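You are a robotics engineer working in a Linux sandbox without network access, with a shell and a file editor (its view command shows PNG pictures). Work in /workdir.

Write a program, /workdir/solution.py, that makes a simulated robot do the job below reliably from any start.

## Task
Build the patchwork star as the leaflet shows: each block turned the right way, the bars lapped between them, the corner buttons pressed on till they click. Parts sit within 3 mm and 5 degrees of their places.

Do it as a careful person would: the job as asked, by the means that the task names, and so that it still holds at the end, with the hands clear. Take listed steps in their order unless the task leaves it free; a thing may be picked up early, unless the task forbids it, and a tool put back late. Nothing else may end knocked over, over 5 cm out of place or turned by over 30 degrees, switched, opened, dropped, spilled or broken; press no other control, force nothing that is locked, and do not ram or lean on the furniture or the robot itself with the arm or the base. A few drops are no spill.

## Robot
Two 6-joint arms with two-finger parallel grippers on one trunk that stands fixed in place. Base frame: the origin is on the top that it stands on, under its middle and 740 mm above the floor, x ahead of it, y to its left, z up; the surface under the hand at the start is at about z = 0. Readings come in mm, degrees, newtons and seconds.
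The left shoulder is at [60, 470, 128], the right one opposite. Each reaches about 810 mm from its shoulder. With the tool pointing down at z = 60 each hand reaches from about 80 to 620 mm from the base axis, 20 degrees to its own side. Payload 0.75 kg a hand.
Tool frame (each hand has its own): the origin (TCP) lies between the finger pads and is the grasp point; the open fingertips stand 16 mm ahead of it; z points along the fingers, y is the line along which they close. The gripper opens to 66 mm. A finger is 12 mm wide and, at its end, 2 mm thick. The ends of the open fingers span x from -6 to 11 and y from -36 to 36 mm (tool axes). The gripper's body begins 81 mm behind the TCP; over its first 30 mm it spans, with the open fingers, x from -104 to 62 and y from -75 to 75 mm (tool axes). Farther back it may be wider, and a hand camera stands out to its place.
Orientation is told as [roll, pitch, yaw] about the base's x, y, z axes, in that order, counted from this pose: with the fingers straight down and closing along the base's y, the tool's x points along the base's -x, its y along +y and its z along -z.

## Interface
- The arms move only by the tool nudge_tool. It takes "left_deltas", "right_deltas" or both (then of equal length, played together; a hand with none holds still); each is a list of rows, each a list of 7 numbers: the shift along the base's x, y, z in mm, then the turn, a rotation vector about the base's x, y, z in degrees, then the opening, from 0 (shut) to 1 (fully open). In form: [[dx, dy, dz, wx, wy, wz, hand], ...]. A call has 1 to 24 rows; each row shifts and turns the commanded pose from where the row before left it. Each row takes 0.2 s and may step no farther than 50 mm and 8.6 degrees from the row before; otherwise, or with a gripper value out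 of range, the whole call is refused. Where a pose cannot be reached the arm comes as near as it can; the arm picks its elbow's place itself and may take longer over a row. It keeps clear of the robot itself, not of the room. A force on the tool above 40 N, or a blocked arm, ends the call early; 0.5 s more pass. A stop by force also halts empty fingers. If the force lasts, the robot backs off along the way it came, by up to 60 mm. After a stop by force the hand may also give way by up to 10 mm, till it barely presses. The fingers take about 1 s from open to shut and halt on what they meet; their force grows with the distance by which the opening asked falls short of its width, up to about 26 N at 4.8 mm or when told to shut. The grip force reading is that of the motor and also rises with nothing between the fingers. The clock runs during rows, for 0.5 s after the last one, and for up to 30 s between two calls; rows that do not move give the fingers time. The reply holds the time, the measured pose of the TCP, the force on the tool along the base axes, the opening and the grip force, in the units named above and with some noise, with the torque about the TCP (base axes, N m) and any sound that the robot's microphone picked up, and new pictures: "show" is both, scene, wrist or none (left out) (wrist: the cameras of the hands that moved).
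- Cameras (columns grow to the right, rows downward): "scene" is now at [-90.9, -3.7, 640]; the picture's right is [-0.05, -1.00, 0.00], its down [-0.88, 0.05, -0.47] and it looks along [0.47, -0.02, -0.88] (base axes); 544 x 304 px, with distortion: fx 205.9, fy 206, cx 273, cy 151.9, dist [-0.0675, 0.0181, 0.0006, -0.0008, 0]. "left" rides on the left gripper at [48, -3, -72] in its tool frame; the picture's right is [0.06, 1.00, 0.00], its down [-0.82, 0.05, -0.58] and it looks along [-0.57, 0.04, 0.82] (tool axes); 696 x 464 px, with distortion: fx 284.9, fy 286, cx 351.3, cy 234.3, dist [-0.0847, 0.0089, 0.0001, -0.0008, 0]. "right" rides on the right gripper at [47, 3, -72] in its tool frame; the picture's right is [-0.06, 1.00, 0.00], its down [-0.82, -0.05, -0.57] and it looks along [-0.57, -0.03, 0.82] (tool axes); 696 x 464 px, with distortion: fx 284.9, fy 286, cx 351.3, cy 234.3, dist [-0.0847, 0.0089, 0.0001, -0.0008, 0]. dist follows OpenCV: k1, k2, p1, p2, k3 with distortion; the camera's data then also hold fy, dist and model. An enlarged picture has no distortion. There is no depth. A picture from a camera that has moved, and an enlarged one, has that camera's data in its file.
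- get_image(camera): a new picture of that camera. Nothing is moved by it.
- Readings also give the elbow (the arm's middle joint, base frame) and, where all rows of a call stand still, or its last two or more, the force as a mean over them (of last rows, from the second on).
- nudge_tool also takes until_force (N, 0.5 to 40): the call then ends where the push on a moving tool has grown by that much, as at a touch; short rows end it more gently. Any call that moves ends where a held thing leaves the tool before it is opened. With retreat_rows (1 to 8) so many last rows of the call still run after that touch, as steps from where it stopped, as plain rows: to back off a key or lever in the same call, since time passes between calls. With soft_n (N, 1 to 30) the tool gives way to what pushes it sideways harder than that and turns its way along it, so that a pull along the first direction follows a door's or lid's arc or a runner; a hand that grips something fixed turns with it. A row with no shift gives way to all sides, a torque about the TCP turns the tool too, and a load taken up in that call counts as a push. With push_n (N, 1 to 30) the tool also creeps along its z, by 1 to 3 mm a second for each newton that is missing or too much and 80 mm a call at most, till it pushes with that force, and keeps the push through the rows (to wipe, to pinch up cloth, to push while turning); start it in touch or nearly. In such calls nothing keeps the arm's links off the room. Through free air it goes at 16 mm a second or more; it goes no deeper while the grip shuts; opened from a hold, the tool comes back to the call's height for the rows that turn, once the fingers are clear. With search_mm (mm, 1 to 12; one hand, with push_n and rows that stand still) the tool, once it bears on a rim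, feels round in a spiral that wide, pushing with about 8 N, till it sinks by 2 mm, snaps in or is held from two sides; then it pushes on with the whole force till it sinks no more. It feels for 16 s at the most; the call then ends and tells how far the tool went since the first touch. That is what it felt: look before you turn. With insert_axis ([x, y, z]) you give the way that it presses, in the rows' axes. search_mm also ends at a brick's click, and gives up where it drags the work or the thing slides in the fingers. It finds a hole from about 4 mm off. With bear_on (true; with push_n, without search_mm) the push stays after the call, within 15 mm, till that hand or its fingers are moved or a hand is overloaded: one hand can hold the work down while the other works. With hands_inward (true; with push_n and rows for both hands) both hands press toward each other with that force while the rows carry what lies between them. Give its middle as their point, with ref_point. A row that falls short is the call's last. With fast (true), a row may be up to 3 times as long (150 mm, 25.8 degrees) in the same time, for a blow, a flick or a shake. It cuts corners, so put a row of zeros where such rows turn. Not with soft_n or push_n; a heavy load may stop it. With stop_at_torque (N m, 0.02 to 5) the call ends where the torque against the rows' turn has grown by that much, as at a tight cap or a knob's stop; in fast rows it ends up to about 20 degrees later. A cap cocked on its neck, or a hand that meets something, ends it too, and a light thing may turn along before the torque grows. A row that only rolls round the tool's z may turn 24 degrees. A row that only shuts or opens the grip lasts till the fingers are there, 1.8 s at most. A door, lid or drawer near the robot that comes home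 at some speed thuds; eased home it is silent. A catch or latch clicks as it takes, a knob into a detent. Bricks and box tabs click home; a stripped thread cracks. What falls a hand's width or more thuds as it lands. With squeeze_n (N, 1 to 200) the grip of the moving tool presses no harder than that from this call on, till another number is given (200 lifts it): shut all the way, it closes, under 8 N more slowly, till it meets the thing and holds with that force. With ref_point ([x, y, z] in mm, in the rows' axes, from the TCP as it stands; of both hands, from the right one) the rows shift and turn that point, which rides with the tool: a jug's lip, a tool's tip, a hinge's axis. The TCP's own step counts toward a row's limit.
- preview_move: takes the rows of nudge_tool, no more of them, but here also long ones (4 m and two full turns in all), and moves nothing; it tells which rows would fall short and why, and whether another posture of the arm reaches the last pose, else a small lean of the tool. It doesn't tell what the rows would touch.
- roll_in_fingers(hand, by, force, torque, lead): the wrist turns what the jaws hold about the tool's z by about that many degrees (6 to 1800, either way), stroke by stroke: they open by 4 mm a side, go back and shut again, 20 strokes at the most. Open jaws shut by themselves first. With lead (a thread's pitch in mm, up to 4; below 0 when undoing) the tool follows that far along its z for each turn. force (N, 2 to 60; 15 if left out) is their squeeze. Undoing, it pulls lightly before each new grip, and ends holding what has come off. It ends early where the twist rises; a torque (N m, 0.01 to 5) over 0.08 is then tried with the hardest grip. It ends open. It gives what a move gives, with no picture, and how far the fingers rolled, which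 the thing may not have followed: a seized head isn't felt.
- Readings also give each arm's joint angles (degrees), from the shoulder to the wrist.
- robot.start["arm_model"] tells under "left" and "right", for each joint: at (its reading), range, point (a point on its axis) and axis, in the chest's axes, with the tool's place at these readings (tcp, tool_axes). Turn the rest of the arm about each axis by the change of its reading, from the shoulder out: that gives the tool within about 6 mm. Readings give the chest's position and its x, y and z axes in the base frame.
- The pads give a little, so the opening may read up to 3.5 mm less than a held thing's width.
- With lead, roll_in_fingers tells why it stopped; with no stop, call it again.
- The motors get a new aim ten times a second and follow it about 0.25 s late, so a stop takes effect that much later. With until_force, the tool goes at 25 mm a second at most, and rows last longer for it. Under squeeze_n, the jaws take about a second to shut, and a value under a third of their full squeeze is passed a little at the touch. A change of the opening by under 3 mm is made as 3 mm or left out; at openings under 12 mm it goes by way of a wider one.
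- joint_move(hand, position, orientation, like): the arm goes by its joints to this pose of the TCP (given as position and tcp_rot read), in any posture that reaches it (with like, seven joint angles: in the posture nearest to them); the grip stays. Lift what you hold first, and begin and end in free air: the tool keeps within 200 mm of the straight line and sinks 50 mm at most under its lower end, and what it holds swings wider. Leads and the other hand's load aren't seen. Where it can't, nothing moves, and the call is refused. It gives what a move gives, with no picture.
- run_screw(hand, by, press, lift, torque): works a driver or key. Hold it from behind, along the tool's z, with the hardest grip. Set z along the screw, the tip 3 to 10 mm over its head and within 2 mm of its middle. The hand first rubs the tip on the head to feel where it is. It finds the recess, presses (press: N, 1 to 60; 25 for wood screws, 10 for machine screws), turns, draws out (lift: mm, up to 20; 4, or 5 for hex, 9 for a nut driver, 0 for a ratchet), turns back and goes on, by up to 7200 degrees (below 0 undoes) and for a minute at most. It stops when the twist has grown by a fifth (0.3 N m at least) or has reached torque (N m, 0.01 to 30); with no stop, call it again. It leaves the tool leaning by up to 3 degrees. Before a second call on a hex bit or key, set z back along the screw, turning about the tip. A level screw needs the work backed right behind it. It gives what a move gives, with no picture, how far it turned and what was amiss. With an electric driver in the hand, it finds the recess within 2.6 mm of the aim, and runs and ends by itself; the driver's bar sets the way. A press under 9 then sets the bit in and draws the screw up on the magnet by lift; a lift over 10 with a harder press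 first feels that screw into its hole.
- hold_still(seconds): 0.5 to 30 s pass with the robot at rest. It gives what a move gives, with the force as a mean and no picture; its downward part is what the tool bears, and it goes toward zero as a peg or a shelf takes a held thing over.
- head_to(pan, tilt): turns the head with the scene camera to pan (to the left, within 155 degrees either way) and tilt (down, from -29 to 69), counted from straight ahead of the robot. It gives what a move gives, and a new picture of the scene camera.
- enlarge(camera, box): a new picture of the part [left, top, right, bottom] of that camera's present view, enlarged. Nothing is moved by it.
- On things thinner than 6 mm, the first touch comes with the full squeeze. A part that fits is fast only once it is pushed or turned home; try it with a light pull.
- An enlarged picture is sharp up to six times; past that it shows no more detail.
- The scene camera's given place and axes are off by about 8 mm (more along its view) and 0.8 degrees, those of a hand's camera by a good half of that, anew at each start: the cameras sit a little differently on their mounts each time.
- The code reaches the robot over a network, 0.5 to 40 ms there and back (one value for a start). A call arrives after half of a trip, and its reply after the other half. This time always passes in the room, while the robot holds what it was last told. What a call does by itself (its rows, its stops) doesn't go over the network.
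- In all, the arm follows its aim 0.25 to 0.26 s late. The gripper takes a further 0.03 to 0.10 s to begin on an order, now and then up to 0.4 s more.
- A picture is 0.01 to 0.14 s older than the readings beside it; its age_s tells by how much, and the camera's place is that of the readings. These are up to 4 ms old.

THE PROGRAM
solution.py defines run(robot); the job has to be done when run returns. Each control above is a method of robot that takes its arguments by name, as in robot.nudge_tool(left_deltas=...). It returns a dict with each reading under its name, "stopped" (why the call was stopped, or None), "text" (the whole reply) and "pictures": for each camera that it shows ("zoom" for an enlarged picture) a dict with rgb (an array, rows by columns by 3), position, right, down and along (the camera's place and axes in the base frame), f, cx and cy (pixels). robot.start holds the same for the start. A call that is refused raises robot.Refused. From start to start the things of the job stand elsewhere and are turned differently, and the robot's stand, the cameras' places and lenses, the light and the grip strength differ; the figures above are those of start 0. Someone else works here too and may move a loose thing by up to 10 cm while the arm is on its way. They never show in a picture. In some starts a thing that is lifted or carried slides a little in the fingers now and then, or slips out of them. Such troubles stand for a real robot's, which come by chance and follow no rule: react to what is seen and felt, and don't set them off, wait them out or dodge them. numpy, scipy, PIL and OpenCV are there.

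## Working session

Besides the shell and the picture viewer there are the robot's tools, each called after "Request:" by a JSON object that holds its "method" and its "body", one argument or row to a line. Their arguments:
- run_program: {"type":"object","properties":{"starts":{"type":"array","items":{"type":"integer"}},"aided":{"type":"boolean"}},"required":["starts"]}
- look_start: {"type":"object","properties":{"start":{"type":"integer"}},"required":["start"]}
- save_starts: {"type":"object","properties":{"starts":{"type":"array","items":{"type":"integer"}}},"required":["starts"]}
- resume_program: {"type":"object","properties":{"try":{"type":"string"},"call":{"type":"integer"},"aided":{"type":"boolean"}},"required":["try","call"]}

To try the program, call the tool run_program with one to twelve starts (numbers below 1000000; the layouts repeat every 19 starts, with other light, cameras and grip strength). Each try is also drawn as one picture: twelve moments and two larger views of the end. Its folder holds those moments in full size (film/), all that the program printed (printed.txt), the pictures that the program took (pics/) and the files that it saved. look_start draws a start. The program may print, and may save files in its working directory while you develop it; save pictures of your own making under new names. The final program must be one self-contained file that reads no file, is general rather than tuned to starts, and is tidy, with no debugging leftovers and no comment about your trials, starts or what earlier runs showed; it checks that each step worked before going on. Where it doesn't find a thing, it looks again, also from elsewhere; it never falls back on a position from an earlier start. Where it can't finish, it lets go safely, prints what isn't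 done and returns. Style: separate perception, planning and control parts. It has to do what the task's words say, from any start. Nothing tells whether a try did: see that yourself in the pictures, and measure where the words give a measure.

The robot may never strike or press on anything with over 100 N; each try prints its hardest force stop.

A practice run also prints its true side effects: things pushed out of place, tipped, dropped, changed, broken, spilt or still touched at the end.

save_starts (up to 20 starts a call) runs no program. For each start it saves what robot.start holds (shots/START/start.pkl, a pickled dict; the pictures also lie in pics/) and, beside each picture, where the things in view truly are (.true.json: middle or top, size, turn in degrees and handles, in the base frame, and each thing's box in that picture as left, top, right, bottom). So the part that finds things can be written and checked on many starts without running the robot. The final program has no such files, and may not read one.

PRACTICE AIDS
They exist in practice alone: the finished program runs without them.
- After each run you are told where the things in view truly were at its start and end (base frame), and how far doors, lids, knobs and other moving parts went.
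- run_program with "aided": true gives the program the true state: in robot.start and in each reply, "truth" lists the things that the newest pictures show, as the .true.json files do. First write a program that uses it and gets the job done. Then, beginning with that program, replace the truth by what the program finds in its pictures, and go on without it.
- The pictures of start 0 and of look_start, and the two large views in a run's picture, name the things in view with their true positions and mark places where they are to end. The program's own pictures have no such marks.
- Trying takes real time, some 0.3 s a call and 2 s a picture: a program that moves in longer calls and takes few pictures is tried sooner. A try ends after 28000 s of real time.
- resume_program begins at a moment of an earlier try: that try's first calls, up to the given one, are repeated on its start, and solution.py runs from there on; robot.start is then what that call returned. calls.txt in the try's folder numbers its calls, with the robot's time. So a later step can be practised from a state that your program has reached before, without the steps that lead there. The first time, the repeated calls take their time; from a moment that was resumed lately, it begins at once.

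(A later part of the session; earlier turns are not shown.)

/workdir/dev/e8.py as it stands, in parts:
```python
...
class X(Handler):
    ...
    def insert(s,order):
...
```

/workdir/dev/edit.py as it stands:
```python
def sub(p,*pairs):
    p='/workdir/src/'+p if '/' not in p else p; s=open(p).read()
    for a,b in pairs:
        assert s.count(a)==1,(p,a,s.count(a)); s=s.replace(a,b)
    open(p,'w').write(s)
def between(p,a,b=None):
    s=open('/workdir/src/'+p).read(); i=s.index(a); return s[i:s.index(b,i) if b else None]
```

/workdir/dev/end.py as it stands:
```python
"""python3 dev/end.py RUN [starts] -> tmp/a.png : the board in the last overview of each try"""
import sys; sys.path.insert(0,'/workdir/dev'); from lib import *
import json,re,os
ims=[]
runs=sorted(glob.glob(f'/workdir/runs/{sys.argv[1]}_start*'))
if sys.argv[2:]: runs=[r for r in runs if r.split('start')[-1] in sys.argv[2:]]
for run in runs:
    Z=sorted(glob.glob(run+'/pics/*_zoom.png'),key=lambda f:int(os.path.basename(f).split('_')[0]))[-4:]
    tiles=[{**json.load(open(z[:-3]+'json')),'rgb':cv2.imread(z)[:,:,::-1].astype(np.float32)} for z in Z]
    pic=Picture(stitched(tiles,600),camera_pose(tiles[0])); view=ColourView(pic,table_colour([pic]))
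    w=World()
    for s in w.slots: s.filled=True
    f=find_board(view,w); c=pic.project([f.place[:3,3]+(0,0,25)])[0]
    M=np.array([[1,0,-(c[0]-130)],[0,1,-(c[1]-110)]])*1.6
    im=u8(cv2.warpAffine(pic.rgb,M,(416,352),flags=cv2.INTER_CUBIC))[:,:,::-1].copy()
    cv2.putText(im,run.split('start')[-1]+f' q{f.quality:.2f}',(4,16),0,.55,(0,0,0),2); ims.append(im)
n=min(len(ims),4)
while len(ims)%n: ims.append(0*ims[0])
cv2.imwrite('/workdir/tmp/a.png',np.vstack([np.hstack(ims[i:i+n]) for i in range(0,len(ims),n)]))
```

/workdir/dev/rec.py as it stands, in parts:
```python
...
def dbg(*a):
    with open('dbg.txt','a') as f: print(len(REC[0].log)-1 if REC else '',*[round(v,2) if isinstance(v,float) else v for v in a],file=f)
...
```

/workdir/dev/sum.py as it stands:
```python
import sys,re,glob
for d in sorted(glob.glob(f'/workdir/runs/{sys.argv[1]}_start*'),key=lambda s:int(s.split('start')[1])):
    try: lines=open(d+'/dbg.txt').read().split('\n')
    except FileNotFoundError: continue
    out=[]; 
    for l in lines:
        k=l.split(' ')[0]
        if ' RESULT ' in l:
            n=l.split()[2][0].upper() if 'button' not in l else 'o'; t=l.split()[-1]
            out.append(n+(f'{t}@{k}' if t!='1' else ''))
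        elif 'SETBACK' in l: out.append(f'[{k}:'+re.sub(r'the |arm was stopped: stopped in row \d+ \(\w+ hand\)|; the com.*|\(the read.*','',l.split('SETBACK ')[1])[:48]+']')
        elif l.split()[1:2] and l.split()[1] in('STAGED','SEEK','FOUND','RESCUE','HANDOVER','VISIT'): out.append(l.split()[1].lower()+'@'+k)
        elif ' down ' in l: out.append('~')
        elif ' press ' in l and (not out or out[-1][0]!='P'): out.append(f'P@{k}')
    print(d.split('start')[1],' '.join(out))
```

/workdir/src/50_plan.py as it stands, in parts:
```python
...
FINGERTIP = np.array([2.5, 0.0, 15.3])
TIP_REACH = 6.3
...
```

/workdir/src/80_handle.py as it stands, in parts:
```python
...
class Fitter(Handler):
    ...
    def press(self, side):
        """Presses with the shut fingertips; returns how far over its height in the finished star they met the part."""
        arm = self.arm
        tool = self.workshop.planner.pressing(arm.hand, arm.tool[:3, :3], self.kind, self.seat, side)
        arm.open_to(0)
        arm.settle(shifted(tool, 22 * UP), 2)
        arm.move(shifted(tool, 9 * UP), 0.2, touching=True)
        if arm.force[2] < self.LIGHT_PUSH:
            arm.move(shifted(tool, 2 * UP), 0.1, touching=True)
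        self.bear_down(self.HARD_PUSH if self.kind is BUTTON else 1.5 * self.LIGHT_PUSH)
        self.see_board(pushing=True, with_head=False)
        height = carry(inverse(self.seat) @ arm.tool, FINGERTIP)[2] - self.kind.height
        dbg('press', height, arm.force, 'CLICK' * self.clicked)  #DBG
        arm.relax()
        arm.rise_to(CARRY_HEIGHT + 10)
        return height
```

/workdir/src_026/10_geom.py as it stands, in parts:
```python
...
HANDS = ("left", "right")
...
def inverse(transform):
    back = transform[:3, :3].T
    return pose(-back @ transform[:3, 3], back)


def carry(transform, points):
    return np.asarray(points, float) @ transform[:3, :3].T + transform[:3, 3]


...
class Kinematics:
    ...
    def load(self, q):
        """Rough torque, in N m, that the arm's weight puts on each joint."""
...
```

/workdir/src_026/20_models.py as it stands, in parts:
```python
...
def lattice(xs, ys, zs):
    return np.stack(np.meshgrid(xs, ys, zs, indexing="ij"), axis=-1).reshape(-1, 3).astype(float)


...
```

Request:
{"method": "run_program", "body": {
  "starts": [310,230,231,232,233,234,235,236,237,238,239,240],
  "aided": true
}}

```text
start 310: the program ran to its end; ended at 1373 s after 945 calls; force stops 0; side effects: none; picture: runs/027_start310/film.png
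truly, at the start (base frame, mm): patchwork board middle [395.0, 106.0, 25.0], turned -82.0 degrees; patchwork block middle [200.0, 282.0, 9.0], turned -116.0 degrees; patchwork block middle [390.0, 396.0, 9.0], turned 7.0 degrees; patchwork block middle [487.0, 532.0, 9.0], turned -103.0 degrees; patchwork block middle [215.0, 480.0, 9.0], turned -12.0 degrees; patchwork block middle [498.0, 306.0, 9.0], turned 174.0 degrees; patchwork block middle [262.0, 388.0, 9.0], turned -110.0 degrees; patchwork block middle [354.0, 309.0, 9.0], turned 176.0 degrees; patchwork block middle [332.0, 521.0, 9.0], turned -103.0 degrees; patchwork block middle [468.0, 431.0, 9.0], turned 2.0 degrees; light bar middle [361.0, -66.0, 14.0], turned 5.0 degrees; light bar middle [326.0, -114.0, 14.0], turned -2.0 degrees; light bar middle [369.0, -160.0, 14.0], turned -1.0 degrees; dark bar middle [333.0, -207.0, 14.0], turned -5.0 degrees; dark bar middle [378.0, -259.0, 14.0], turned 0.0 degrees; dark bar middle [391.0, -325.0, 14.0], turned 3.0 degrees
truly, at the end (base frame, mm): patchwork board middle [396.0, 105.0, 25.0], turned -81.0 degrees; patchwork block middle [396.0, 105.0, 21.0], turned 99.0 degrees; patchwork block middle [385.0, 176.0, 21.0], turned 9.0 degrees; patchwork block middle [467.0, 116.0, 21.0], turned -81.0 degrees; patchwork block middle [407.0, 35.0, 21.0], turned -171.0 degrees; patchwork block middle [326.0, 94.0, 21.0], turned 99.0 degrees; patchwork block middle [477.0, 46.0, 21.0], turned 9.0 degrees; patchwork block middle [315.0, 165.0, 21.0], turned -171.0 degrees; patchwork block middle [456.0, 186.0, 21.0], turned 99.0 degrees; patchwork block middle [337.0, 24.0, 21.0], turned -81.0 degrees; light bar middle [431.0, 111.0, 26.0], turned 99.0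 degrees; light bar middle [361.0, 100.0, 26.0], turned -81.0 degrees; light bar middle [291.0, 89.0, 26.0], turned 99.0 degrees; dark bar middle [413.0, 0.0, 26.0], turned -171.0 degrees; dark bar middle [391.0, 140.0, 26.0], turned 9.0 degrees; dark bar middle [380.0, 210.0, 26.0], turned -171.0 degrees
Setback: the left arm was stopped: stopped in row 9 (left hand): the held thing left the tool; the commanded pose is now the measured one.
Setback: the left arm was stopped: stopped in row 1 (left hand): the held thing left the tool; the commanded pose is now the measured one.
The star is finished.
real time 2170

start 230: the program ran to its end; ended at 1303 s after 936 calls; force stops 0; side effects: none; picture: runs/027_start230/film.png
truly, at the start (base frame, mm): patchwork board middle [385.0, -11.0, 25.0], turned -89.0 degrees; patchwork block middle [286.0, 191.0, 9.0], turned -72.0 degrees; patchwork block middle [404.0, 282.0, 9.0], turned 5.0 degrees; patchwork block middle [488.0, 379.0, 9.0], turned -89.0 degrees; patchwork block middle [193.0, 305.0, 9.0], turned 5.0 degrees; patchwork block middle [501.0, 184.0, 9.0], turned -169.0 degrees; patchwork block middle [297.0, 313.0, 9.0], turned -78.0 degrees; patchwork block middle [423.0, 205.0, 9.0], turned -178.0 degrees; patchwork block middle [334.0, 411.0, 9.0], turned -100.0 degrees; patchwork block middle [500.0, 291.0, 9.0], turned -6.0 degrees; light bar middle [352.0, -173.0, 14.0], turned -3.0 degrees; light bar middle [392.0, -229.0, 14.0], turned 0.0 degrees; light bar middle [376.0, -269.0, 14.0], turned 3.0 degrees; dark bar middle [390.0, -314.0, 14.0], turned 0.0 degrees; dark bar middle [380.0, -354.0, 14.0], turned 0.0 degrees; dark bar middle [332.0, -399.0, 14.0],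 turned -1.0 degrees
truly, at the end (base frame, mm): patchwork board middle [385.0, -11.0, 25.0], turned -89.0 degrees; patchwork block middle [385.0, -11.0, 21.0], turned 1.0 degrees; patchwork block middle [386.0, -82.0, 21.0], turned -179.0 degrees; patchwork block middle [384.0, 60.0, 21.0], turned 1.0 degrees; patchwork block middle [314.0, -12.0, 21.0], turned 91.0 degrees; patchwork block middle [456.0, -9.0, 21.0], turned -89.0 degrees; patchwork block middle [313.0, 59.0, 21.0], turned -179.0 degrees; patchwork block middle [315.0, -83.0, 21.0], turned -89.0 degrees; patchwork block middle [455.0, 62.0, 21.0], turned 91.0 degrees; patchwork block middle [457.0, -81.0, 21.0], turned 1.0 degrees; light bar middle [278.0, -13.0, 26.0], turned 91.0 degrees; light bar middle [420.0, -10.0, 26.0], turned -89.0 degrees; light bar middle [350.0, -11.0, 26.0], turned -89.0 degrees; dark bar middle [383.0, 96.0, 26.0], turned -179.0 degrees; dark bar middle [385.0, 25.0, 26.0], turned -179.0 degrees; dark bar middle [386.0, -46.0, 26.0], turned -179.0 degrees
The star is finished.
real time 2120

start 231: the program ran to its end; ended at 1259 s after 884 calls; force stops 0; side effects: none; picture: runs/027_start231/film.png
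truly, at the start (base frame, mm): patchwork board middle [392.0, -104.0, 25.0], turned 175.0 degrees; patchwork block middle [245.0, 98.0, 9.0], turned -100.0 degrees; patchwork block middle [382.0, 190.0, 9.0], turned 3.0 degrees; patchwork block middle [499.0, 312.0, 9.0], turned 136.0 degrees; patchwork block middle [256.0, 302.0, 9.0], turned 16.0 degrees; patchwork block middle [481.0, 106.0, 9.0], turned -164.0 degrees; patchwork block middle [271.0, 206.0, 9.0], turned -121.0 degrees; patchwork block middle [387.0, 80.0, 9.0], turned 159.0 degrees; patchwork block middle [382.0, 330.0, 9.0], turned -57.0 degrees; patchwork block middle [453.0, 185.0, 9.0], turned 2.0 degrees; light bar middle [376.0, -261.0, 14.0], turned -1.0 degrees; light bar middle [369.0, -305.0, 14.0], turned -2.0 degrees; light bar middle [367.0, -361.0, 14.0], turned -7.0 degrees; dark bar middle [362.0, -416.0, 14.0], turned -2.0 degrees; dark bar middle [363.0, -466.0, 14.0], turned -1.0 degrees; dark bar middle [355.0, -521.0, 14.0], turned -7.0 degrees
truly, at the end (base frame, mm): patchwork board middle [392.0, -104.0, 25.0], turned 175.0 degrees; patchwork block middle [392.0, -104.0, 21.0], turned 175.0 degrees; patchwork block middle [463.0, -110.0, 21.0], turned -95.0 degrees; patchwork block middle [321.0, -98.0, 21.0], turned 85.0 degrees; patchwork block middle [386.0, -175.0, 21.0], turned 175.0 degrees; patchwork block middle [398.0, -33.0, 21.0], turned -5.0 degrees; patchwork block middle [315.0, -169.0, 21.0], turned -95.0 degrees; patchwork block middle [457.0, -181.0, 21.0], turned -5.0 degrees; patchwork block middle [327.0, -27.0, 21.0], turned 175.0 degrees; patchwork block middle [469.0, -39.0, 21.0], turned 85.0 degrees; light bar middle [401.0, 3.0, 26.0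], turned 175.0 degrees; light bar middle [395.0, -68.0, 26.0], turned 175.0 degrees; light bar middle [389.0, -139.0, 26.0], turned 175.0 degrees; dark bar middle [428.0, -106.0, 26.0], turned -95.0 degrees; dark bar middle [357.0, -101.0, 26.0], turned 85.0 degrees; dark bar middle [286.0, -94.0, 26.0], turned 85.0 degrees
The star is finished.
real time 2061

start 232: the program ran to its end; ended at 1248 s after 931 calls; force stops 0; side effects: none; picture: runs/027_start232/film.png
truly, at the start (base frame, mm): patchwork board middle [325.0, 29.0, 25.0], turned -90.0 degrees; patchwork block middle [259.0, 220.0, 9.0], turned -94.0 degrees; patchwork block middle [343.0, 295.0, 9.0], turned 11.0 degrees; patchwork block middle [413.0, 395.0, 9.0], turned -93.0 degrees; patchwork block middle [143.0, 316.0, 9.0], turned -2.0 degrees; patchwork block middle [418.0, 203.0, 9.0], turned 176.0 degrees; patchwork block middle [242.0, 328.0, 9.0], turned -83.0 degrees; patchwork block middle [337.0, 201.0, 9.0], turned 178.0 degrees; patchwork block middle [327.0, 434.0, 9.0], turned 27.0 degrees; patchwork block middle [425.0, 291.0, 9.0], turned -1.0 degrees; light bar middle [303.0, -161.0, 14.0], turned 2.0 degrees; light bar middle [318.0, -224.0, 14.0], turned -3.0 degrees; light bar middle [330.0, -262.0, 14.0], turned 0.0 degrees; dark bar middle [316.0, -305.0, 14.0], turned -4.0 degrees; dark bar middle [337.0, -359.0, 14.0], turned -3.0 degrees; dark bar middle [330.0, -400.0, 14.0], turned 0.0 degrees
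truly, at the end (base frame, mm): patchwork board middle [325.0, 29.0, 25.0], turned -90.0 degrees; patchwork block middle [325.0, 29.0, 21.0], turned 180.0 degrees; patchwork block middle [325.0, 101.0, 21.0], turned 0.0 degrees; patchwork block middle [325.0, -41.0, 21.0], turned 180.0 degrees; patchwork block middle [396.0, 29.0, 21.0], turned -90.0 degrees; patchwork block middle [254.0, 29.0, 21.0], turned 90.0 degrees; patchwork block middle [396.0, 100.0, 21.0], turned 90.0 degrees; patchwork block middle [254.0, 101.0, 21.0], turned 180.0 degrees; patchwork block middle [254.0, -41.0, 21.0], turned -90.0 degrees; patchwork block middle [396.0, -42.0, 21.0], turned 0.0 degrees; light bar middle [218.0, 29.0, 26.0], turned 90.0 degrees; light bar middle [289.0, 29.0, 26.0], turned 90.0 degrees; light bar middle [360.0, 29.0, 26.0], turned -90.0 degrees; dark bar middle [325.0, -77.0, 26.0], turned -180.0 degrees; dark bar middle [325.0, 64.0, 26.0], turned 0.0 degrees; dark bar middle [325.0, 136.0, 26.0], turned 180.0 degrees
The star is finished.
real time 2175

start 233: the program ran to its end; ended at 1298 s after 946 calls; force stops 0; side effects: none; picture: runs/027_start233/film.png
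truly, at the start (base frame, mm): patchwork board middle [397.0, 124.0, 25.0], turned -93.0 degrees; patchwork block middle [204.0, 254.0, 9.0], turned -22.0 degrees; patchwork block middle [400.0, 385.0, 9.0], turned -2.0 degrees; patchwork block middle [496.0, 525.0, 9.0], turned -117.0 degrees; patchwork block middle [208.0, 408.0, 9.0], turned 14.0 degrees; patchwork block middle [468.0, 308.0, 9.0], turned -175.0 degrees; patchwork block middle [314.0, 386.0, 9.0], turned -101.0 degrees; patchwork block middle [367.0, 304.0, 9.0], turned 174.0 degrees; patchwork block middle [316.0, 476.0, 9.0], turned -54.0 degrees; patchwork block middle [488.0, 389.0, 9.0], turned 5.0 degrees; light bar middle [356.0, -73.0, 14.0], turned -2.0 degrees; light bar middle [374.0, -116.0, 14.0], turned -3.0 degrees; light bar middle [362.0, -158.0, 14.0], turned 1.0 degrees; dark bar middle [346.0, -207.0, 14.0], turned 3.0 degrees; dark bar middle [370.0, -258.0, 14.0], turned -1.0 degrees; dark bar middle [380.0, -300.0, 14.0], turned 0.0 degrees
truly, at the end (base frame, mm): patchwork board middle [398.0, 124.0, 25.0], turned -92.0 degrees; patchwork block middle [398.0, 125.0, 21.0], turned 178.0 degrees; patchwork block middle [327.0, 127.0, 21.0], turned 88.0 degrees; patchwork block middle [395.0, 53.0, 21.0], turned 178.0 degrees; patchwork block middle [469.0, 121.0, 21.0], turned -92.0 degrees; patchwork block middle [401.0, 195.0, 21.0], turned -2.0 degrees; patchwork block middle [329.0, 198.0, 21.0], turned 178.0 degrees; patchwork block middle [323.0, 56.0, 21.0], turned -92.0 degrees; patchwork block middle [472.0, 192.0, 21.0], turned 88.0 degrees; patchwork block middle [466.0, 50.0, 21.0], turned -3.0 degrees; light bar middle [433.0, 123.0, 26.0], turned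 -93.0 degrees; light bar middle [362.0, 126.0, 26.0], turned 87.0 degrees; light bar middle [291.0, 129.0, 26.0], turned -92.0 degrees; dark bar middle [393.0, 18.0, 26.0], turned 178.0 degrees; dark bar middle [402.0, 231.0, 26.0], turned -2.0 degrees; dark bar middle [400.0, 160.0, 26.0], turned -2.0 degrees
The star is finished.
real time 2128

start 234: the program ran to its end; ended at 1355 s after 914 calls; force stops 0; side effects: none; picture: runs/027_start234/film.png
truly, at the start (base frame, mm): patchwork board middle [395.0, 106.0, 25.0], turned -82.0 degrees; patchwork block middle [200.0, 282.0, 9.0], turned -116.0 degrees; patchwork block middle [390.0, 396.0, 9.0], turned 7.0 degrees; patchwork block middle [487.0, 532.0, 9.0], turned -103.0 degrees; patchwork block middle [215.0, 480.0, 9.0], turned -12.0 degrees; patchwork block middle [498.0, 307.0, 9.0], turned 174.0 degrees; patchwork block middle [262.0, 388.0, 9.0], turned -110.0 degrees; patchwork block middle [354.0, 309.0, 9.0], turned 176.0 degrees; patchwork block middle [331.0, 521.0, 9.0], turned -103.0 degrees; patchwork block middle [468.0, 432.0, 9.0], turned 2.0 degrees; light bar middle [361.0, -66.0, 14.0], turned 5.0 degrees; light bar middle [326.0, -114.0, 14.0], turned -2.0 degrees; light bar middle [369.0, -159.0, 14.0], turned -1.0 degrees; dark bar middle [333.0, -207.0, 14.0], turned -5.0 degrees; dark bar middle [378.0, -259.0, 14.0], turned 0.0 degrees; dark bar middle [391.0, -325.0, 14.0], turned 3.0 degrees
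truly, at the end (base frame, mm): patchwork board middle [395.0, 107.0, 25.0], turned -82.0 degrees; patchwork block middle [395.0, 106.0, 21.0], turned 98.0 degrees; patchwork block middle [384.0, 177.0, 21.0], turned 8.0 degrees; patchwork block middle [465.0, 117.0, 21.0], turned -82.0 degrees; patchwork block middle [405.0, 36.0, 21.0], turned -172.0 degrees; patchwork block middle [325.0, 96.0, 21.0], turned 98.0 degrees; patchwork block middle [476.0, 46.0, 21.0], turned 8.0 degrees; patchwork block middle [314.0, 167.0, 21.0], turned -172.0 degrees; patchwork block middle [335.0, 26.0, 21.0], turned -82.0 degrees; patchwork block middle [455.0, 187.0, 21.0], turned 98.0 degrees; light bar middle [430.0, 112.0, 26.0], turned 98.0 degrees; light bar middle [360.0, 101.0, 26.0], turned -82.0 degrees; light bar middle [289.0, 91.0, 26.0], turned 98.0 degrees; dark bar middle [411.0, 1.0, 26.0], turned -172.0 degrees; dark bar middle [390.0, 141.0, 26.0], turned 8.0 degrees; dark bar middle [379.0, 212.0, 26.0], turned -172.0 degrees
Setback: the teal block is not where it was.
The star is finished.
real time 2109

start 235: the program ran to its end; ended at 1407 s after 994 calls; force stops 0; side effects: none; picture: runs/027_start235/film.png
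truly, at the start (base frame, mm): patchwork board middle [401.0, 32.0, 25.0], turned -89.0 degrees; patchwork block middle [202.0, 152.0, 9.0], turned -101.0 degrees; patchwork block middle [369.0, 274.0, 9.0], turned 1.0 degrees; patchwork block middle [469.0, 426.0, 9.0], turned -100.0 degrees; patchwork block middle [256.0, 398.0, 9.0], turned -26.0 degrees; patchwork block middle [480.0, 212.0, 9.0], turned 178.0 degrees; patchwork block middle [196.0, 289.0, 9.0], turned -100.0 degrees; patchwork block middle [294.0, 221.0, 9.0], turned 169.0 degrees; patchwork block middle [336.0, 399.0, 9.0], turned -86.0 degrees; patchwork block middle [469.0, 294.0, 9.0], turned -2.0 degrees; light bar middle [348.0, -151.0, 14.0], turned 12.0 degrees; light bar middle [347.0, -217.0, 14.0], turned -4.0 degrees; light bar middle [382.0, -261.0, 14.0], turned 0.0 degrees; dark bar middle [343.0, -300.0, 14.0], turned -2.0 degrees; dark bar middle [413.0, -338.0, 14.0], turned -1.0 degrees; dark bar middle [280.0, -385.0, 14.0], turned -5.0 degrees
truly, at the end (base frame, mm): patchwork board middle [401.0, 32.0, 25.0], turned -89.0 degrees; patchwork block middle [401.0, 31.0, 21.0], turned 1.0 degrees; patchwork block middle [331.0, 30.0, 21.0], turned 91.0 degrees; patchwork block middle [400.0, 103.0, 21.0], turned 1.0 degrees; patchwork block middle [402.0, -39.0, 21.0], turned -179.0 degrees; patchwork block middle [473.0, 33.0, 21.0], turned -89.0 degrees; patchwork block middle [331.0, -40.0, 21.0], turned -89.0 degrees; patchwork block middle [329.0, 101.0, 21.0], turned -179.0 degrees; patchwork block middle [472.0, 103.0, 21.0], turned 91.0 degrees; patchwork block middle [473.0, -38.0, 21.0], turned 1.0 degrees; light bar middle [366.0, 31.0, 26.0], turned -89.0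 degrees; light bar middle [295.0, 30.0, 26.0], turned -89.0 degrees; light bar middle [437.0, 32.0, 26.0], turned 91.0 degrees; dark bar middle [400.0, 138.0, 26.0], turned -179.0 degrees; dark bar middle [401.0, 67.0, 26.0], turned -179.0 degrees; dark bar middle [402.0, -4.0, 26.0], turned -179.0 degrees
Setback: the teal block is not where it was.
Setback: the left arm was stopped: stopped in row 15 (left hand): the held thing left the tool; the commanded pose is now the measured one.
The star is finished.
real time 2278

start 236: the program ran to its end; ended at 1428 s after 991 calls; force stops 0; side effects: none; picture: runs/027_start236/film.png
truly, at the start (base frame, mm): patchwork board middle [371.0, 123.0, 25.0], turned -96.0 degrees; patchwork block middle [273.0, 301.0, 9.0], turned -89.0 degrees; patchwork block middle [401.0, 393.0, 9.0], turned -6.0 degrees; patchwork block middle [485.0, 485.0, 9.0], turned -156.0 degrees; patchwork block middle [293.0, 487.0, 9.0], turned -7.0 degrees; patchwork block middle [469.0, 305.0, 9.0], turned -171.0 degrees; patchwork block middle [271.0, 403.0, 9.0], turned -87.0 degrees; patchwork block middle [382.0, 315.0, 9.0], turned -177.0 degrees; patchwork block middle [371.0, 529.0, 9.0], turned -98.0 degrees; patchwork block middle [484.0, 405.0, 9.0], turned 4.0 degrees; light bar middle [342.0, -71.0, 14.0], turned -4.0 degrees; light bar middle [373.0, -117.0, 14.0], turned -1.0 degrees; light bar middle [406.0, -167.0, 14.0], turned -2.0 degrees; dark bar middle [365.0, -212.0, 14.0], turned -2.0 degrees; dark bar middle [367.0, -252.0, 14.0], turned 2.0 degrees; dark bar middle [356.0, -318.0, 14.0], turned -3.0 degrees
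truly, at the end (base frame, mm): patchwork board middle [372.0, 122.0, 25.0], turned -97.0 degrees; patchwork block middle [372.0, 122.0, 21.0], turned 84.0 degrees; patchwork block middle [301.0, 130.0, 21.0], turned 84.0 degrees; patchwork block middle [380.0, 193.0, 21.0], turned -7.0 degrees; patchwork block middle [364.0, 51.0, 21.0], turned 174.0 degrees; patchwork block middle [443.0, 114.0, 21.0], turned -97.0 degrees; patchwork block middle [435.0, 43.0, 21.0], turned -7.0 degrees; patchwork block middle [451.0, 185.0, 21.0], turned 83.0 degrees; patchwork block middle [309.0, 201.0, 21.0], turned 173.0 degrees; patchwork block middle [293.0, 59.0, 21.0], turned -96.0 degrees; light bar middle [266.0, 134.0, 26.0], turned 84.0 degrees; light bar middle [336.0, 126.0, 26.0], turned 84.0 degrees; light bar middle [407.0, 118.0, 26.0], turned 84.0 degrees; dark bar middle [376.0, 157.0, 26.0], turned 174.0 degrees; dark bar middle [368.0, 86.0, 26.0], turned -6.0 degrees; dark bar middle [360.0, 16.0, 26.0], turned 174.0 degrees
Setback: the left arm was stopped: stopped in row 8 (left hand): the held thing left the tool; the commanded pose is now the measured one.
The star is finished.
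real time 2223

start 237: the program ran to its end; ended at 1371 s after 969 calls; force stops 0; side effects: none; picture: runs/027_start237/film.png
truly, at the start (base frame, mm): patchwork board middle [393.0, 93.0, 25.0], turned -93.0 degrees; patchwork block middle [243.0, 291.0, 9.0], turned 163.0 degrees; patchwork block middle [383.0, 377.0, 9.0], turned 0.0 degrees; patchwork block middle [493.0, 504.0, 9.0], turned -100.0 degrees; patchwork block middle [301.0, 488.0, 9.0], turned 20.0 degrees; patchwork block middle [464.0, 273.0, 9.0], turned -168.0 degrees; patchwork block middle [196.0, 382.0, 9.0], turned -109.0 degrees; patchwork block middle [346.0, 270.0, 9.0], turned 165.0 degrees; patchwork block middle [402.0, 491.0, 9.0], turned -93.0 degrees; patchwork block middle [456.0, 393.0, 9.0], turned 5.0 degrees; light bar middle [376.0, -74.0, 14.0], turned 0.0 degrees; light bar middle [303.0, -119.0, 14.0], turned -2.0 degrees; light bar middle [388.0, -168.0, 14.0], turned 0.0 degrees; dark bar middle [400.0, -219.0, 14.0], turned -1.0 degrees; dark bar middle [368.0, -255.0, 14.0], turned -180.0 degrees; dark bar middle [417.0, -320.0, 14.0], turned -10.0 degrees
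truly, at the end (base frame, mm): patchwork board middle [395.0, 91.0, 25.0], turned -92.0 degrees; patchwork block middle [395.0, 91.0, 21.0], turned -93.0 degrees; patchwork block middle [324.0, 94.0, 21.0], turned 87.0 degrees; patchwork block middle [392.0, 20.0, 21.0], turned 178.0 degrees; patchwork block middle [398.0, 163.0, 21.0], turned -3.0 degrees; patchwork block middle [466.0, 88.0, 21.0], turned -92.0 degrees; patchwork block middle [463.0, 17.0, 21.0], turned -2.0 degrees; patchwork block middle [327.0, 166.0, 21.0], turned 178.0 degrees; patchwork block middle [469.0, 160.0, 21.0], turned 88.0 degrees; patchwork block middle [321.0, 23.0, 21.0], turned -92.0 degrees; light bar middle [431.0, 90.0, 26.0], turned -92.0 degrees; light bar middle [288.0, 96.0, 26.0], turned 88.0 degrees; light bar middle [360.0, 93.0, 26.0], turned 88.0 degrees; dark bar middle [394.0, 55.0, 26.0], turned 178.0 degrees; dark bar middle [397.0, 127.0, 26.0], turned -2.0 degrees; dark bar middle [400.0, 198.0, 26.0], turned -3.0 degrees
Setback: the light bar is not where it was.
The star is finished.
real time 2224

start 238: the program ran to its end; ended at 1247 s after 903 calls; force stops 0; side effects: none; picture: runs/027_start238/film.png
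truly, at the start (base frame, mm): patchwork board middle [364.0, 28.0, 25.0], turned 90.0 degrees; patchwork block middle [313.0, 199.0, 9.0], turned -83.0 degrees; patchwork block middle [403.0, 279.0, 9.0], turned 6.0 degrees; patchwork block middle [517.0, 426.0, 9.0], turned -106.0 degrees; patchwork block middle [159.0, 314.0, 9.0], turned 40.0 degrees; patchwork block middle [510.0, 205.0, 9.0], turned 176.0 degrees; patchwork block middle [271.0, 334.0, 9.0], turned -71.0 degrees; patchwork block middle [390.0, 205.0, 9.0], turned 178.0 degrees; patchwork block middle [359.0, 415.0, 9.0], turned -83.0 degrees; patchwork block middle [489.0, 336.0, 9.0], turned -19.0 degrees; light bar middle [308.0, -138.0, 14.0], turned 3.0 degrees; light bar middle [403.0, -221.0, 14.0], turned -4.0 degrees; light bar middle [356.0, -269.0, 14.0], turned -2.0 degrees; dark bar middle [376.0, -314.0, 14.0], turned 1.0 degrees; dark bar middle [380.0, -354.0, 14.0], turned 0.0 degrees; dark bar middle [321.0, -422.0, 14.0], turned 18.0 degrees
truly, at the end (base frame, mm): patchwork board middle [364.0, 27.0, 25.0], turned 90.0 degrees; patchwork block middle [365.0, 27.0, 21.0], turned 0.0 degrees; patchwork block middle [293.0, 28.0, 21.0], turned 90.0 degrees; patchwork block middle [365.0, 99.0, 21.0], turned 0.0 degrees; patchwork block middle [435.0, 27.0, 21.0], turned -90.0 degrees; patchwork block middle [364.0, -44.0, 21.0], turned 180.0 degrees; patchwork block middle [294.0, 98.0, 21.0], turned 180.0 degrees; patchwork block middle [435.0, -44.0, 21.0], turned 0.0 degrees; patchwork block middle [436.0, 98.0, 21.0], turned 90.0 degrees; patchwork block middle [293.0, -44.0, 21.0], turned -90.0 degrees; light bar middle [400.0, 27.0, 26.0], turned -90.0 degrees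; light bar middle [471.0, 27.0, 26.0], turned 90.0 degrees; light bar middle [329.0, 27.0, 26.0], turned -90.0 degrees; dark bar middle [365.0, 62.0, 26.0], turned 180.0 degrees; dark bar middle [365.0, 134.0, 26.0], turned 180.0 degrees; dark bar middle [365.0, -8.0, 26.0], turned 180.0 degrees
The star is finished.
real time 2030

start 239: the program ran to its end; ended at 1291 s after 965 calls; force stops 0; side effects: none; picture: runs/027_start239/film.png
truly, at the start (base frame, mm): patchwork board middle [396.0, 9.0, 25.0], turned -96.0 degrees; patchwork block middle [280.0, 217.0, 9.0], turned -101.0 degrees; patchwork block middle [397.0, 282.0, 9.0], turned -2.0 degrees; patchwork block middle [497.0, 414.0, 9.0], turned -86.0 degrees; patchwork block middle [277.0, 408.0, 9.0], turned -167.0 degrees; patchwork block middle [495.0, 209.0, 9.0], turned -168.0 degrees; patchwork block middle [193.0, 234.0, 9.0], turned -86.0 degrees; patchwork block middle [403.0, 210.0, 9.0], turned -179.0 degrees; patchwork block middle [387.0, 408.0, 9.0], turned -55.0 degrees; patchwork block middle [473.0, 323.0, 9.0], turned -13.0 degrees; light bar middle [376.0, -172.0, 14.0], turned 3.0 degrees; light bar middle [380.0, -216.0, 14.0], turned 0.0 degrees; light bar middle [358.0, -271.0, 14.0], turned -2.0 degrees; dark bar middle [397.0, -316.0, 14.0], turned -3.0 degrees; dark bar middle [380.0, -354.0, 14.0], turned 0.0 degrees; dark bar middle [355.0, -394.0, 14.0], turned 2.0 degrees
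truly, at the end (base frame, mm): patchwork board middle [396.0, 8.0, 25.0], turned -96.0 degrees; patchwork block middle [396.0, 8.0, 21.0], turned -6.0 degrees; patchwork block middle [388.0, -62.0, 21.0], turned 174.0 degrees; patchwork block middle [467.0, 1.0, 21.0], turned -96.0 degrees; patchwork block middle [403.0, 79.0, 21.0], turned -6.0 degrees; patchwork block middle [326.0, 16.0, 21.0], turned 84.0 degrees; patchwork block middle [474.0, 72.0, 21.0], turned 84.0 degrees; patchwork block middle [318.0, -55.0, 21.0], turned -96.0 degrees; patchwork block middle [333.0, 87.0, 21.0], turned 174.0 degrees; patchwork block middle [460.0, -69.0, 21.0], turned -6.0 degrees; light bar middle [431.0, 4.0, 26.0], turned -96.0 degrees; light bar middle [290.0, 19.0, 26.0], turned 84.0 degrees; light bar middle [361.0, 12.0, 26.0], turned -96.0 degrees; dark bar middle [400.0, 43.0, 26.0], turned -6.0 degrees; dark bar middle [407.0, 114.0, 26.0], turned 174.0 degrees; dark bar middle [393.0, -27.0, 26.0], turned 174.0 degrees
The star is finished.
real time 2144

start 240: the program ran to its end; ended at 1371 s after 993 calls; force stops 0; side effects: none; picture: runs/027_start240/film.png
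truly, at the start (base frame, mm): patchwork board middle [353.0, -39.0, 25.0], turned -96.0 degrees; patchwork block middle [178.0, 156.0, 9.0], turned -97.0 degrees; patchwork block middle [324.0, 259.0, 9.0], turned -5.0 degrees; patchwork block middle [431.0, 360.0, 9.0], turned 64.0 degrees; patchwork block middle [114.0, 325.0, 9.0], turned 38.0 degrees; patchwork block middle [445.0, 165.0, 9.0], turned -178.0 degrees; patchwork block middle [206.0, 275.0, 9.0], turned -91.0 degrees; patchwork block middle [272.0, 140.0, 9.0], turned -179.0 degrees; patchwork block middle [279.0, 379.0, 9.0], turned -78.0 degrees; patchwork block middle [428.0, 265.0, 9.0], turned -1.0 degrees; light bar middle [383.0, -219.0, 14.0], turned -6.0 degrees; light bar middle [365.0, -278.0, 14.0], turned -1.0 degrees; light bar middle [330.0, -312.0, 14.0], turned 0.0 degrees; dark bar middle [280.0, -367.0, 14.0], turned 0.0 degrees; dark bar middle [330.0, -404.0, 14.0], turned 0.0 degrees; dark bar middle [330.0, -450.0, 14.0], turned 0.0 degrees
truly, at the end (base frame, mm): patchwork board middle [354.0, -39.0, 25.0], turned -96.0 degrees; patchwork block middle [353.0, -39.0, 21.0], turned -6.0 degrees; patchwork block middle [283.0, -32.0, 21.0], turned 84.0 degrees; patchwork block middle [361.0, 32.0, 21.0], turned -6.0 degrees; patchwork block middle [424.0, -47.0, 21.0], turned -96.0 degrees; patchwork block middle [346.0, -110.0, 21.0], turned 174.0 degrees; patchwork block middle [291.0, 39.0, 21.0], turned 174.0 degrees; patchwork block middle [276.0, -102.0, 21.0], turned -96.0 degrees; patchwork block middle [432.0, 24.0, 21.0], turned 84.0 degrees; patchwork block middle [417.0, -117.0, 21.0], turned -6.0 degrees; light bar middle [248.0, -28.0, 26.0], turned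 84.0 degrees; light bar middle [389.0, -42.0, 26.0], turned -96.0 degrees; light bar middle [318.0, -35.0, 26.0], turned 84.0 degrees; dark bar middle [365.0, 67.0, 26.0], turned 174.0 degrees; dark bar middle [358.0, -3.0, 26.0], turned 174.0 degrees; dark bar middle [350.0, -74.0, 26.0], turned 174.0 degrees
Setback: the teal block is not where it was.
The star is finished.
real time 2318
```

```bash
cd /workdir; python3 dev/sum.py 027 | sed -E 's/ P@[0-9]+/p/g'; python3 - <<'EOF'
import glob,numpy as np
H=[];n=0
for f in sorted(glob.glob('/workdir/runs/027_start*/dbg.txt')):
    kind=None; clicks=0
    for l in open(f):
        w=l.split()
        if len(w)<2: continue
        if w[1] in('MOVE','VISIT'): kind=w[3]
        if w[1]=='press' and kind!='button': H.append(float(w[2]))
        if w[1]=='bear' and 'CLICK' in l: clicks+=1
    print(f.split('/')[-2],clicks,end='; ')
H=np.array(H); print(); print(len(H),H.mean(),H.std(),H.min(),H.max())
EOF
python3 dev/end.py 027
```

```text
230 T R R T Y ~ T ~ R ~ T ~ R Lp Lp Lp Dp Dp Dp ~ Dp o o o o
231 T Y T ~ T ~ R ~ R ~ R ~ R ~ T Lp Lp Lp Dp Dp Dp Dp o o o o
232 T R R T Y T R R ~ T Lp Lp Lp D4@551p Dp ~ Dp ~ Dp o o o o
233 T R R Y T T R R T ~ Lp ~ Lp ~ Lp Dp ~ Dp ~ Dp ~ Dp o o o o
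234 T R R [131:teal block is not where it was] seek@150 found@155 T Y T R R T ~ Lp ~ Lp ~ Lp Dp ~ Dp ~ Dp ~ Dp o o o o
235 [59:teal block is not where it was] seek@78 found@83 T R R [164:left : held thing left tool] seek@183 found@188 T Y T R ~ R ~ T Lp Lp ~ Lp Dp Dp ~ Dp ~ Dp o o o o
236 T R R Y T T R R T Lp ~ Lp ~ Lp Dp ~ [592:left : held thing left tool] seek@611 found@615 rescue@615 handover@626 ~ Dp ~ Dp ~ Dp o o o o
237 T R R Y T T R R ~ T [304:light bar is not where it was] seek@323 found@328 ~ Lp ~ Lp ~ Lp Dp ~ Dp ~ Dp ~ Dp o o o o
238 T R R T Y T R R ~ T Lp Lp ~ Lp Dp Dp ~ Dp ~ Dp o o o o
239 T R R T Y T ~ R ~ T R Lp Lp Lp Dp Dp ~ Dp ~ Dp o o o o
240 [68:teal block is not where it was] seek@88 found@94 T R R T Y ~ T ~ R ~ T ~ R Lp Lp Lp Dp Dp D4@768p ~ Dp o o o o
310 T R R T Y T R R T ~ Lp ~ Lp ~ Lp Dp ~ Dp ~ Dp ~ Dp o o o [886:left : held thing left tool] [887:left : held thing left tool] seek@907 found@911 o
027_start230 4; 027_start231 4; 027_start232 4; 027_start233 3; 027_start234 4; 027_start235 4; 027_start236 4; 027_start237 4; 027_start238 3; 027_start239 4; 027_start240 4; 027_start310 3; 
168 0.8829761904761905 0.7407328735173679 -1.06 2.86
```

View /workdir/tmp/a.png

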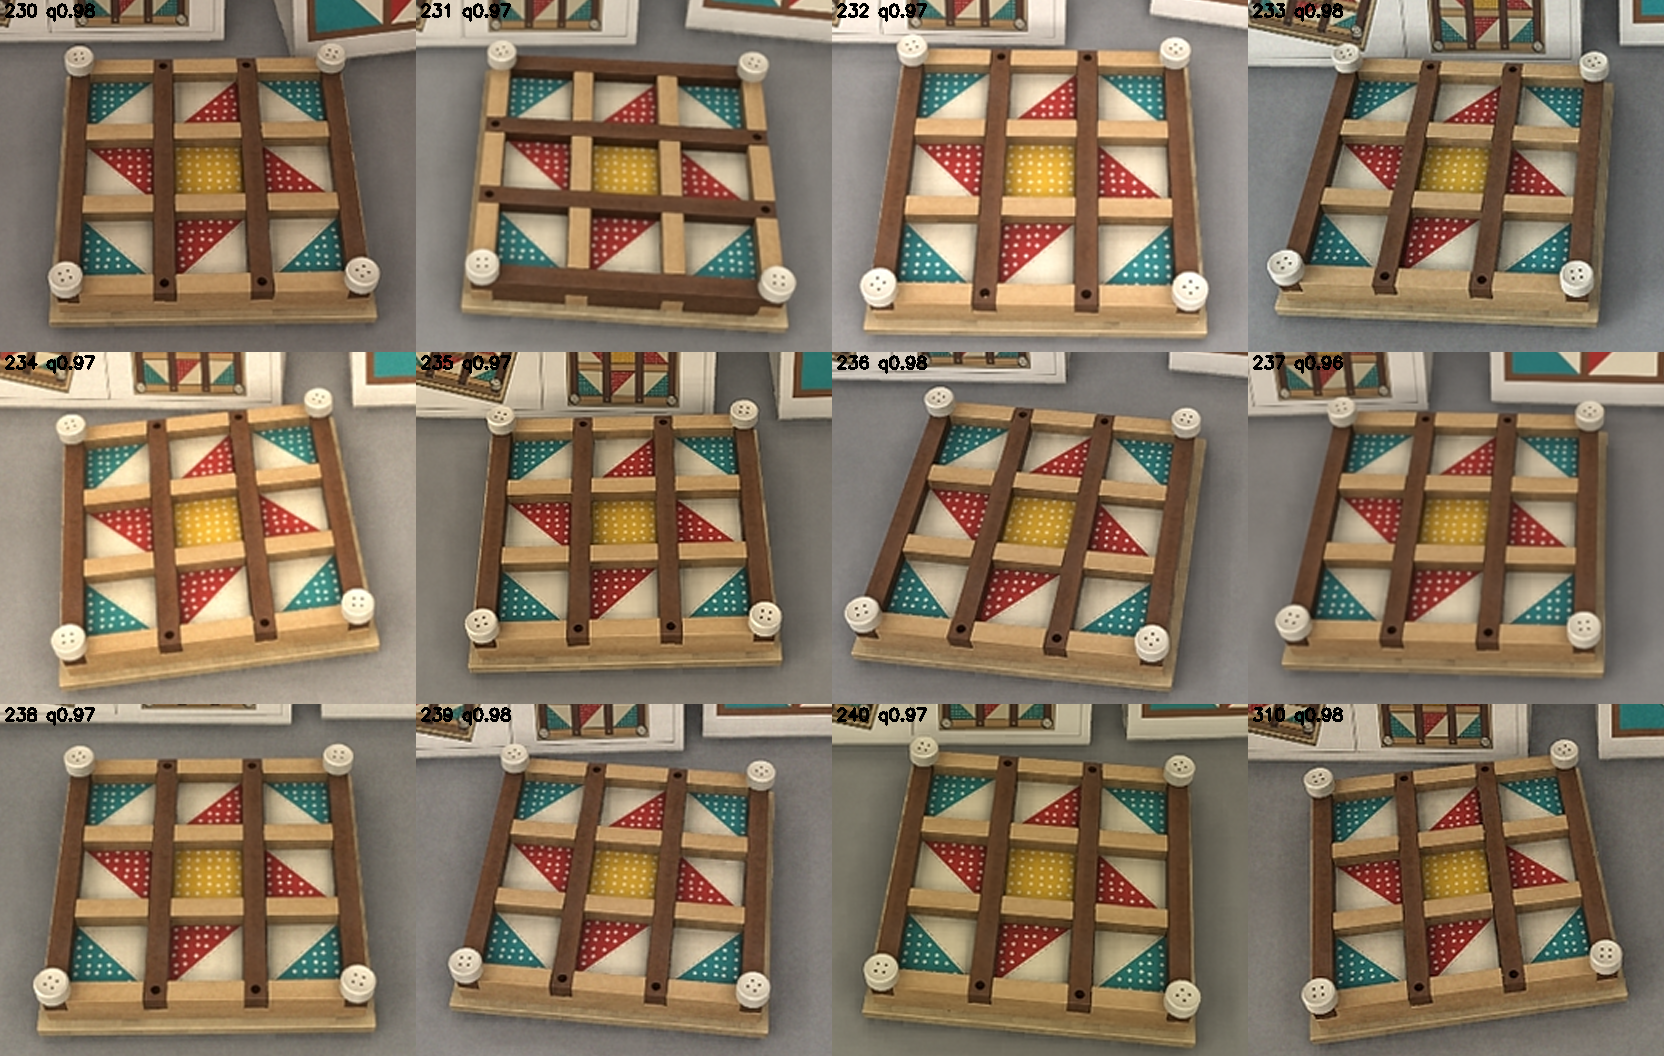

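```bash
cd /workdir && cat > tmp/clicks.py <<'EOF'
import sys; sys.path.insert(0,'/workdir/dev'); from lib import *
R=[]
for run in sorted(glob.glob(f'/workdir/runs/{sys.argv[1]}_start*')):
    run=run.split('/')[-1]; L=load(run)
    heard=[(k,str(l[2].get('heard'))[:40]) for k,l in enumerate(L) if l[2].get('heard')]
    F=max(np.linalg.norm(l[2][h+'_force']) for l in L for h in HANDS if h+'_force' in l[2])
    print(run,round(F),sum('snap' in h or 'click' in h for k,h in heard),[x for x in heard if not('snap' in x[1] or 'click' in x[1])])
    lean=None
    for l in open(f'/workdir/runs/{run}/dbg.txt'):
        w=l.split()
        if len(w)>1 and w[1]=='MOVE': lean=int(w[-3]); kind=w[3]
        if len(w)>1 and w[1]=='press' and kind!='button': R.append((lean,float(w[2])))
R=np.array(R)
for a in np.unique(R[:,0]) if len(R) else ():
    h=R[R[:,0]==a,1]; print(a,len(h),h.mean().round(2),h.std().round(2),h.min(),h.max(),'corner',round(6.3*np.sin(np.radians(a)),2))
EOF
python3 tmp/clicks.py 027; grep -n "D4\|RESULT dark" runs/027_start232/dbg.txt | head -2; awk '$1>=505 && $1<=553' runs/027_start232/dbg.txt | grep -v -E "board|head" | cut -c1-130
```

```text
027_start230 17 4 []
027_start231 17 4 []
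027_start232 22 4 []
027_start233 19 4 []
027_start234 19 4 []
027_start235 19 4 []
027_start236 18 4 []
027_start237 19 4 []
027_start238 18 4 []
027_start239 19 4 []
027_start240 18 4 []
027_start310 19 4 []
0.0 38 0.25 0.65 -1.06 1.72 corner 0.0
10.0 128 1.04 0.63 -0.71 2.45 corner 1.09
22.0 2 2.78 0.08 2.7 2.86 corner 2.36
413:551 RESULT dark bar [106.5   0. ] tries 4
464:611 RESULT dark bar [35.5  0. ] tries 1
506   held 0.98 [ 0.13 -0.01 -0.05  0.    0.09  0.02]
506 look [-1.56  0.02 36.39 -0.28] [-0.2  0.8 -0.8]
508 ready [-0.36 -0.39 28.35 -0.08] [-0.1 -0.8  0.1]
509 tap [ 0.88  1.21 26.89  0.09] [-1.1 -0.9  2.4]
510 tap [-0.1   0.4  21.47  0.29] [-1.  -2.6 -0.1]
512   held 0.98 [ 0.45  0.02 -0.08  0.02 -0.95  0.04]
512 look [ 0.33  0.28 22.47  0.3 ] [-1.6 -2.2  0.9]
513 tap [ 0.39  0.22 20.45  0.06] [-4.6 -6.2  3.2]
514 tap [ 0.35  0.26 19.7   0.01] [-1.7 -1.5  4.4]
516   held 0.97 [ 0.15  0.01  0.12  0.02 -1.26 -0.06]
516 look [ 0.53  0.16 21.64  0.04] [-1.2 -1.1  2. ]
519   held 0.98 [ 0.02  0.   -0.1   0.02  0.08  0.02]
519 look [ 2.71  1.81 28.74 -0.04] [-1.  -1.8 -1.4]
523   held 0.99 [ 0.14  0.01  0.08  0.01 -0.01  0.02]
523 look [ 0.96 -0.38 38.89 -0.58] [ 0.2  1.  -0.9]
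525 ready [ 1.42 -0.44 29.76 -0.  ] [0.3 0.6 0. ]
526 tap [ 1.37 -0.05 25.62  0.22] [1.  1.4 0. ]
528   held 0.99 [-0.11  0.01  0.09  0.   -0.09 -0.01]
528 look [ 1.34 -0.31 25.33  0.28] [0.2 0.8 0.9]
529 tap [ 2.37 -0.22 22.81  0.13] [-1.  -1.3 11.6]
531   held 0.97 [-0.06  0.   -0.06  0.01  0.05  0.  ]
531 look [ 2.21  0.04 23.07  0.08] [ 0.4 -0.3 11.6]
534   held 0.99 [ 0.05  0.01 -0.01  0.01  0.05 -0.01]
534 look [ 3.71 -0.51 34.55  0.23] [ 0.4  0.4 -0.5]
538   held 0.99 [ 0.02  0.03  0.04  0.03 -0.02 -0.  ]
538 look [-1.53 -3.63 37.45  0.17] [-0.7 -1.2 -1. ]
540 ready [-0.96 -0.37 30.45 -0.06] [0.5 1.1 0.1]
541 tap [-1.35 -0.63 23.84 -0.15] [ 0.4 -1.4  0.6]
543   held 0.99 [-0.05 -0.   -0.02  0.03 -0.02  0.01]
543 look [-1.63 -0.24 23.87 -0.14] [ 0.6 -0.3  0.8]
544 tap [-0.56  0.07 21.94 -0.12] [ 2.2  3.  -1.3]
545 tap [-0.42 -0.39 16.76 -0.12] [ 0.6 -0.3  0.3]
547   held 0.99 [-0.05  0.   -0.05  0.02  0.07  0.02]
547 look [-0.47 -0.47 16.12 -0.11] [ 0.7 -0.5  0. ]
548 tap [-0.73 -0.31 10.56  0.08] [1.4 0.5 0.7]
550   held 0.98 [-0.36  0.02  0.09  0.01 -0.14  0.02]
550 look [-0.48 -0.25 10.78  0.19] [0.9 0.4 0.7]
551 sink [-0.22 -0.17  3.34 -0.04] [ 0.2 -1.   1. ]
551 RESULT dark bar [106.5   0. ] tries 4
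```

```bash
cd /workdir && python3 - <<'EOF'
import sys
sys.path.insert(0,'dev')
from edit import sub
sub('80_handle.py',
('''        height = carry(inverse(self.seat) @ arm.tool, FINGERTIP)[2] - self.kind.height
''','''        corners = FINGERTIP + lattice((-TIP_REACH, TIP_REACH), [0], [0])
        height = carry(inverse(self.seat) @ arm.tool, corners)[:, 2].min() - self.kind.height
'''))
EOF
dev/build.sh 'STAGE.update(block=0.15,bar=0.22,button=0.3,roll=0.4,most=3)'
```

```text
2530 solution.py
```

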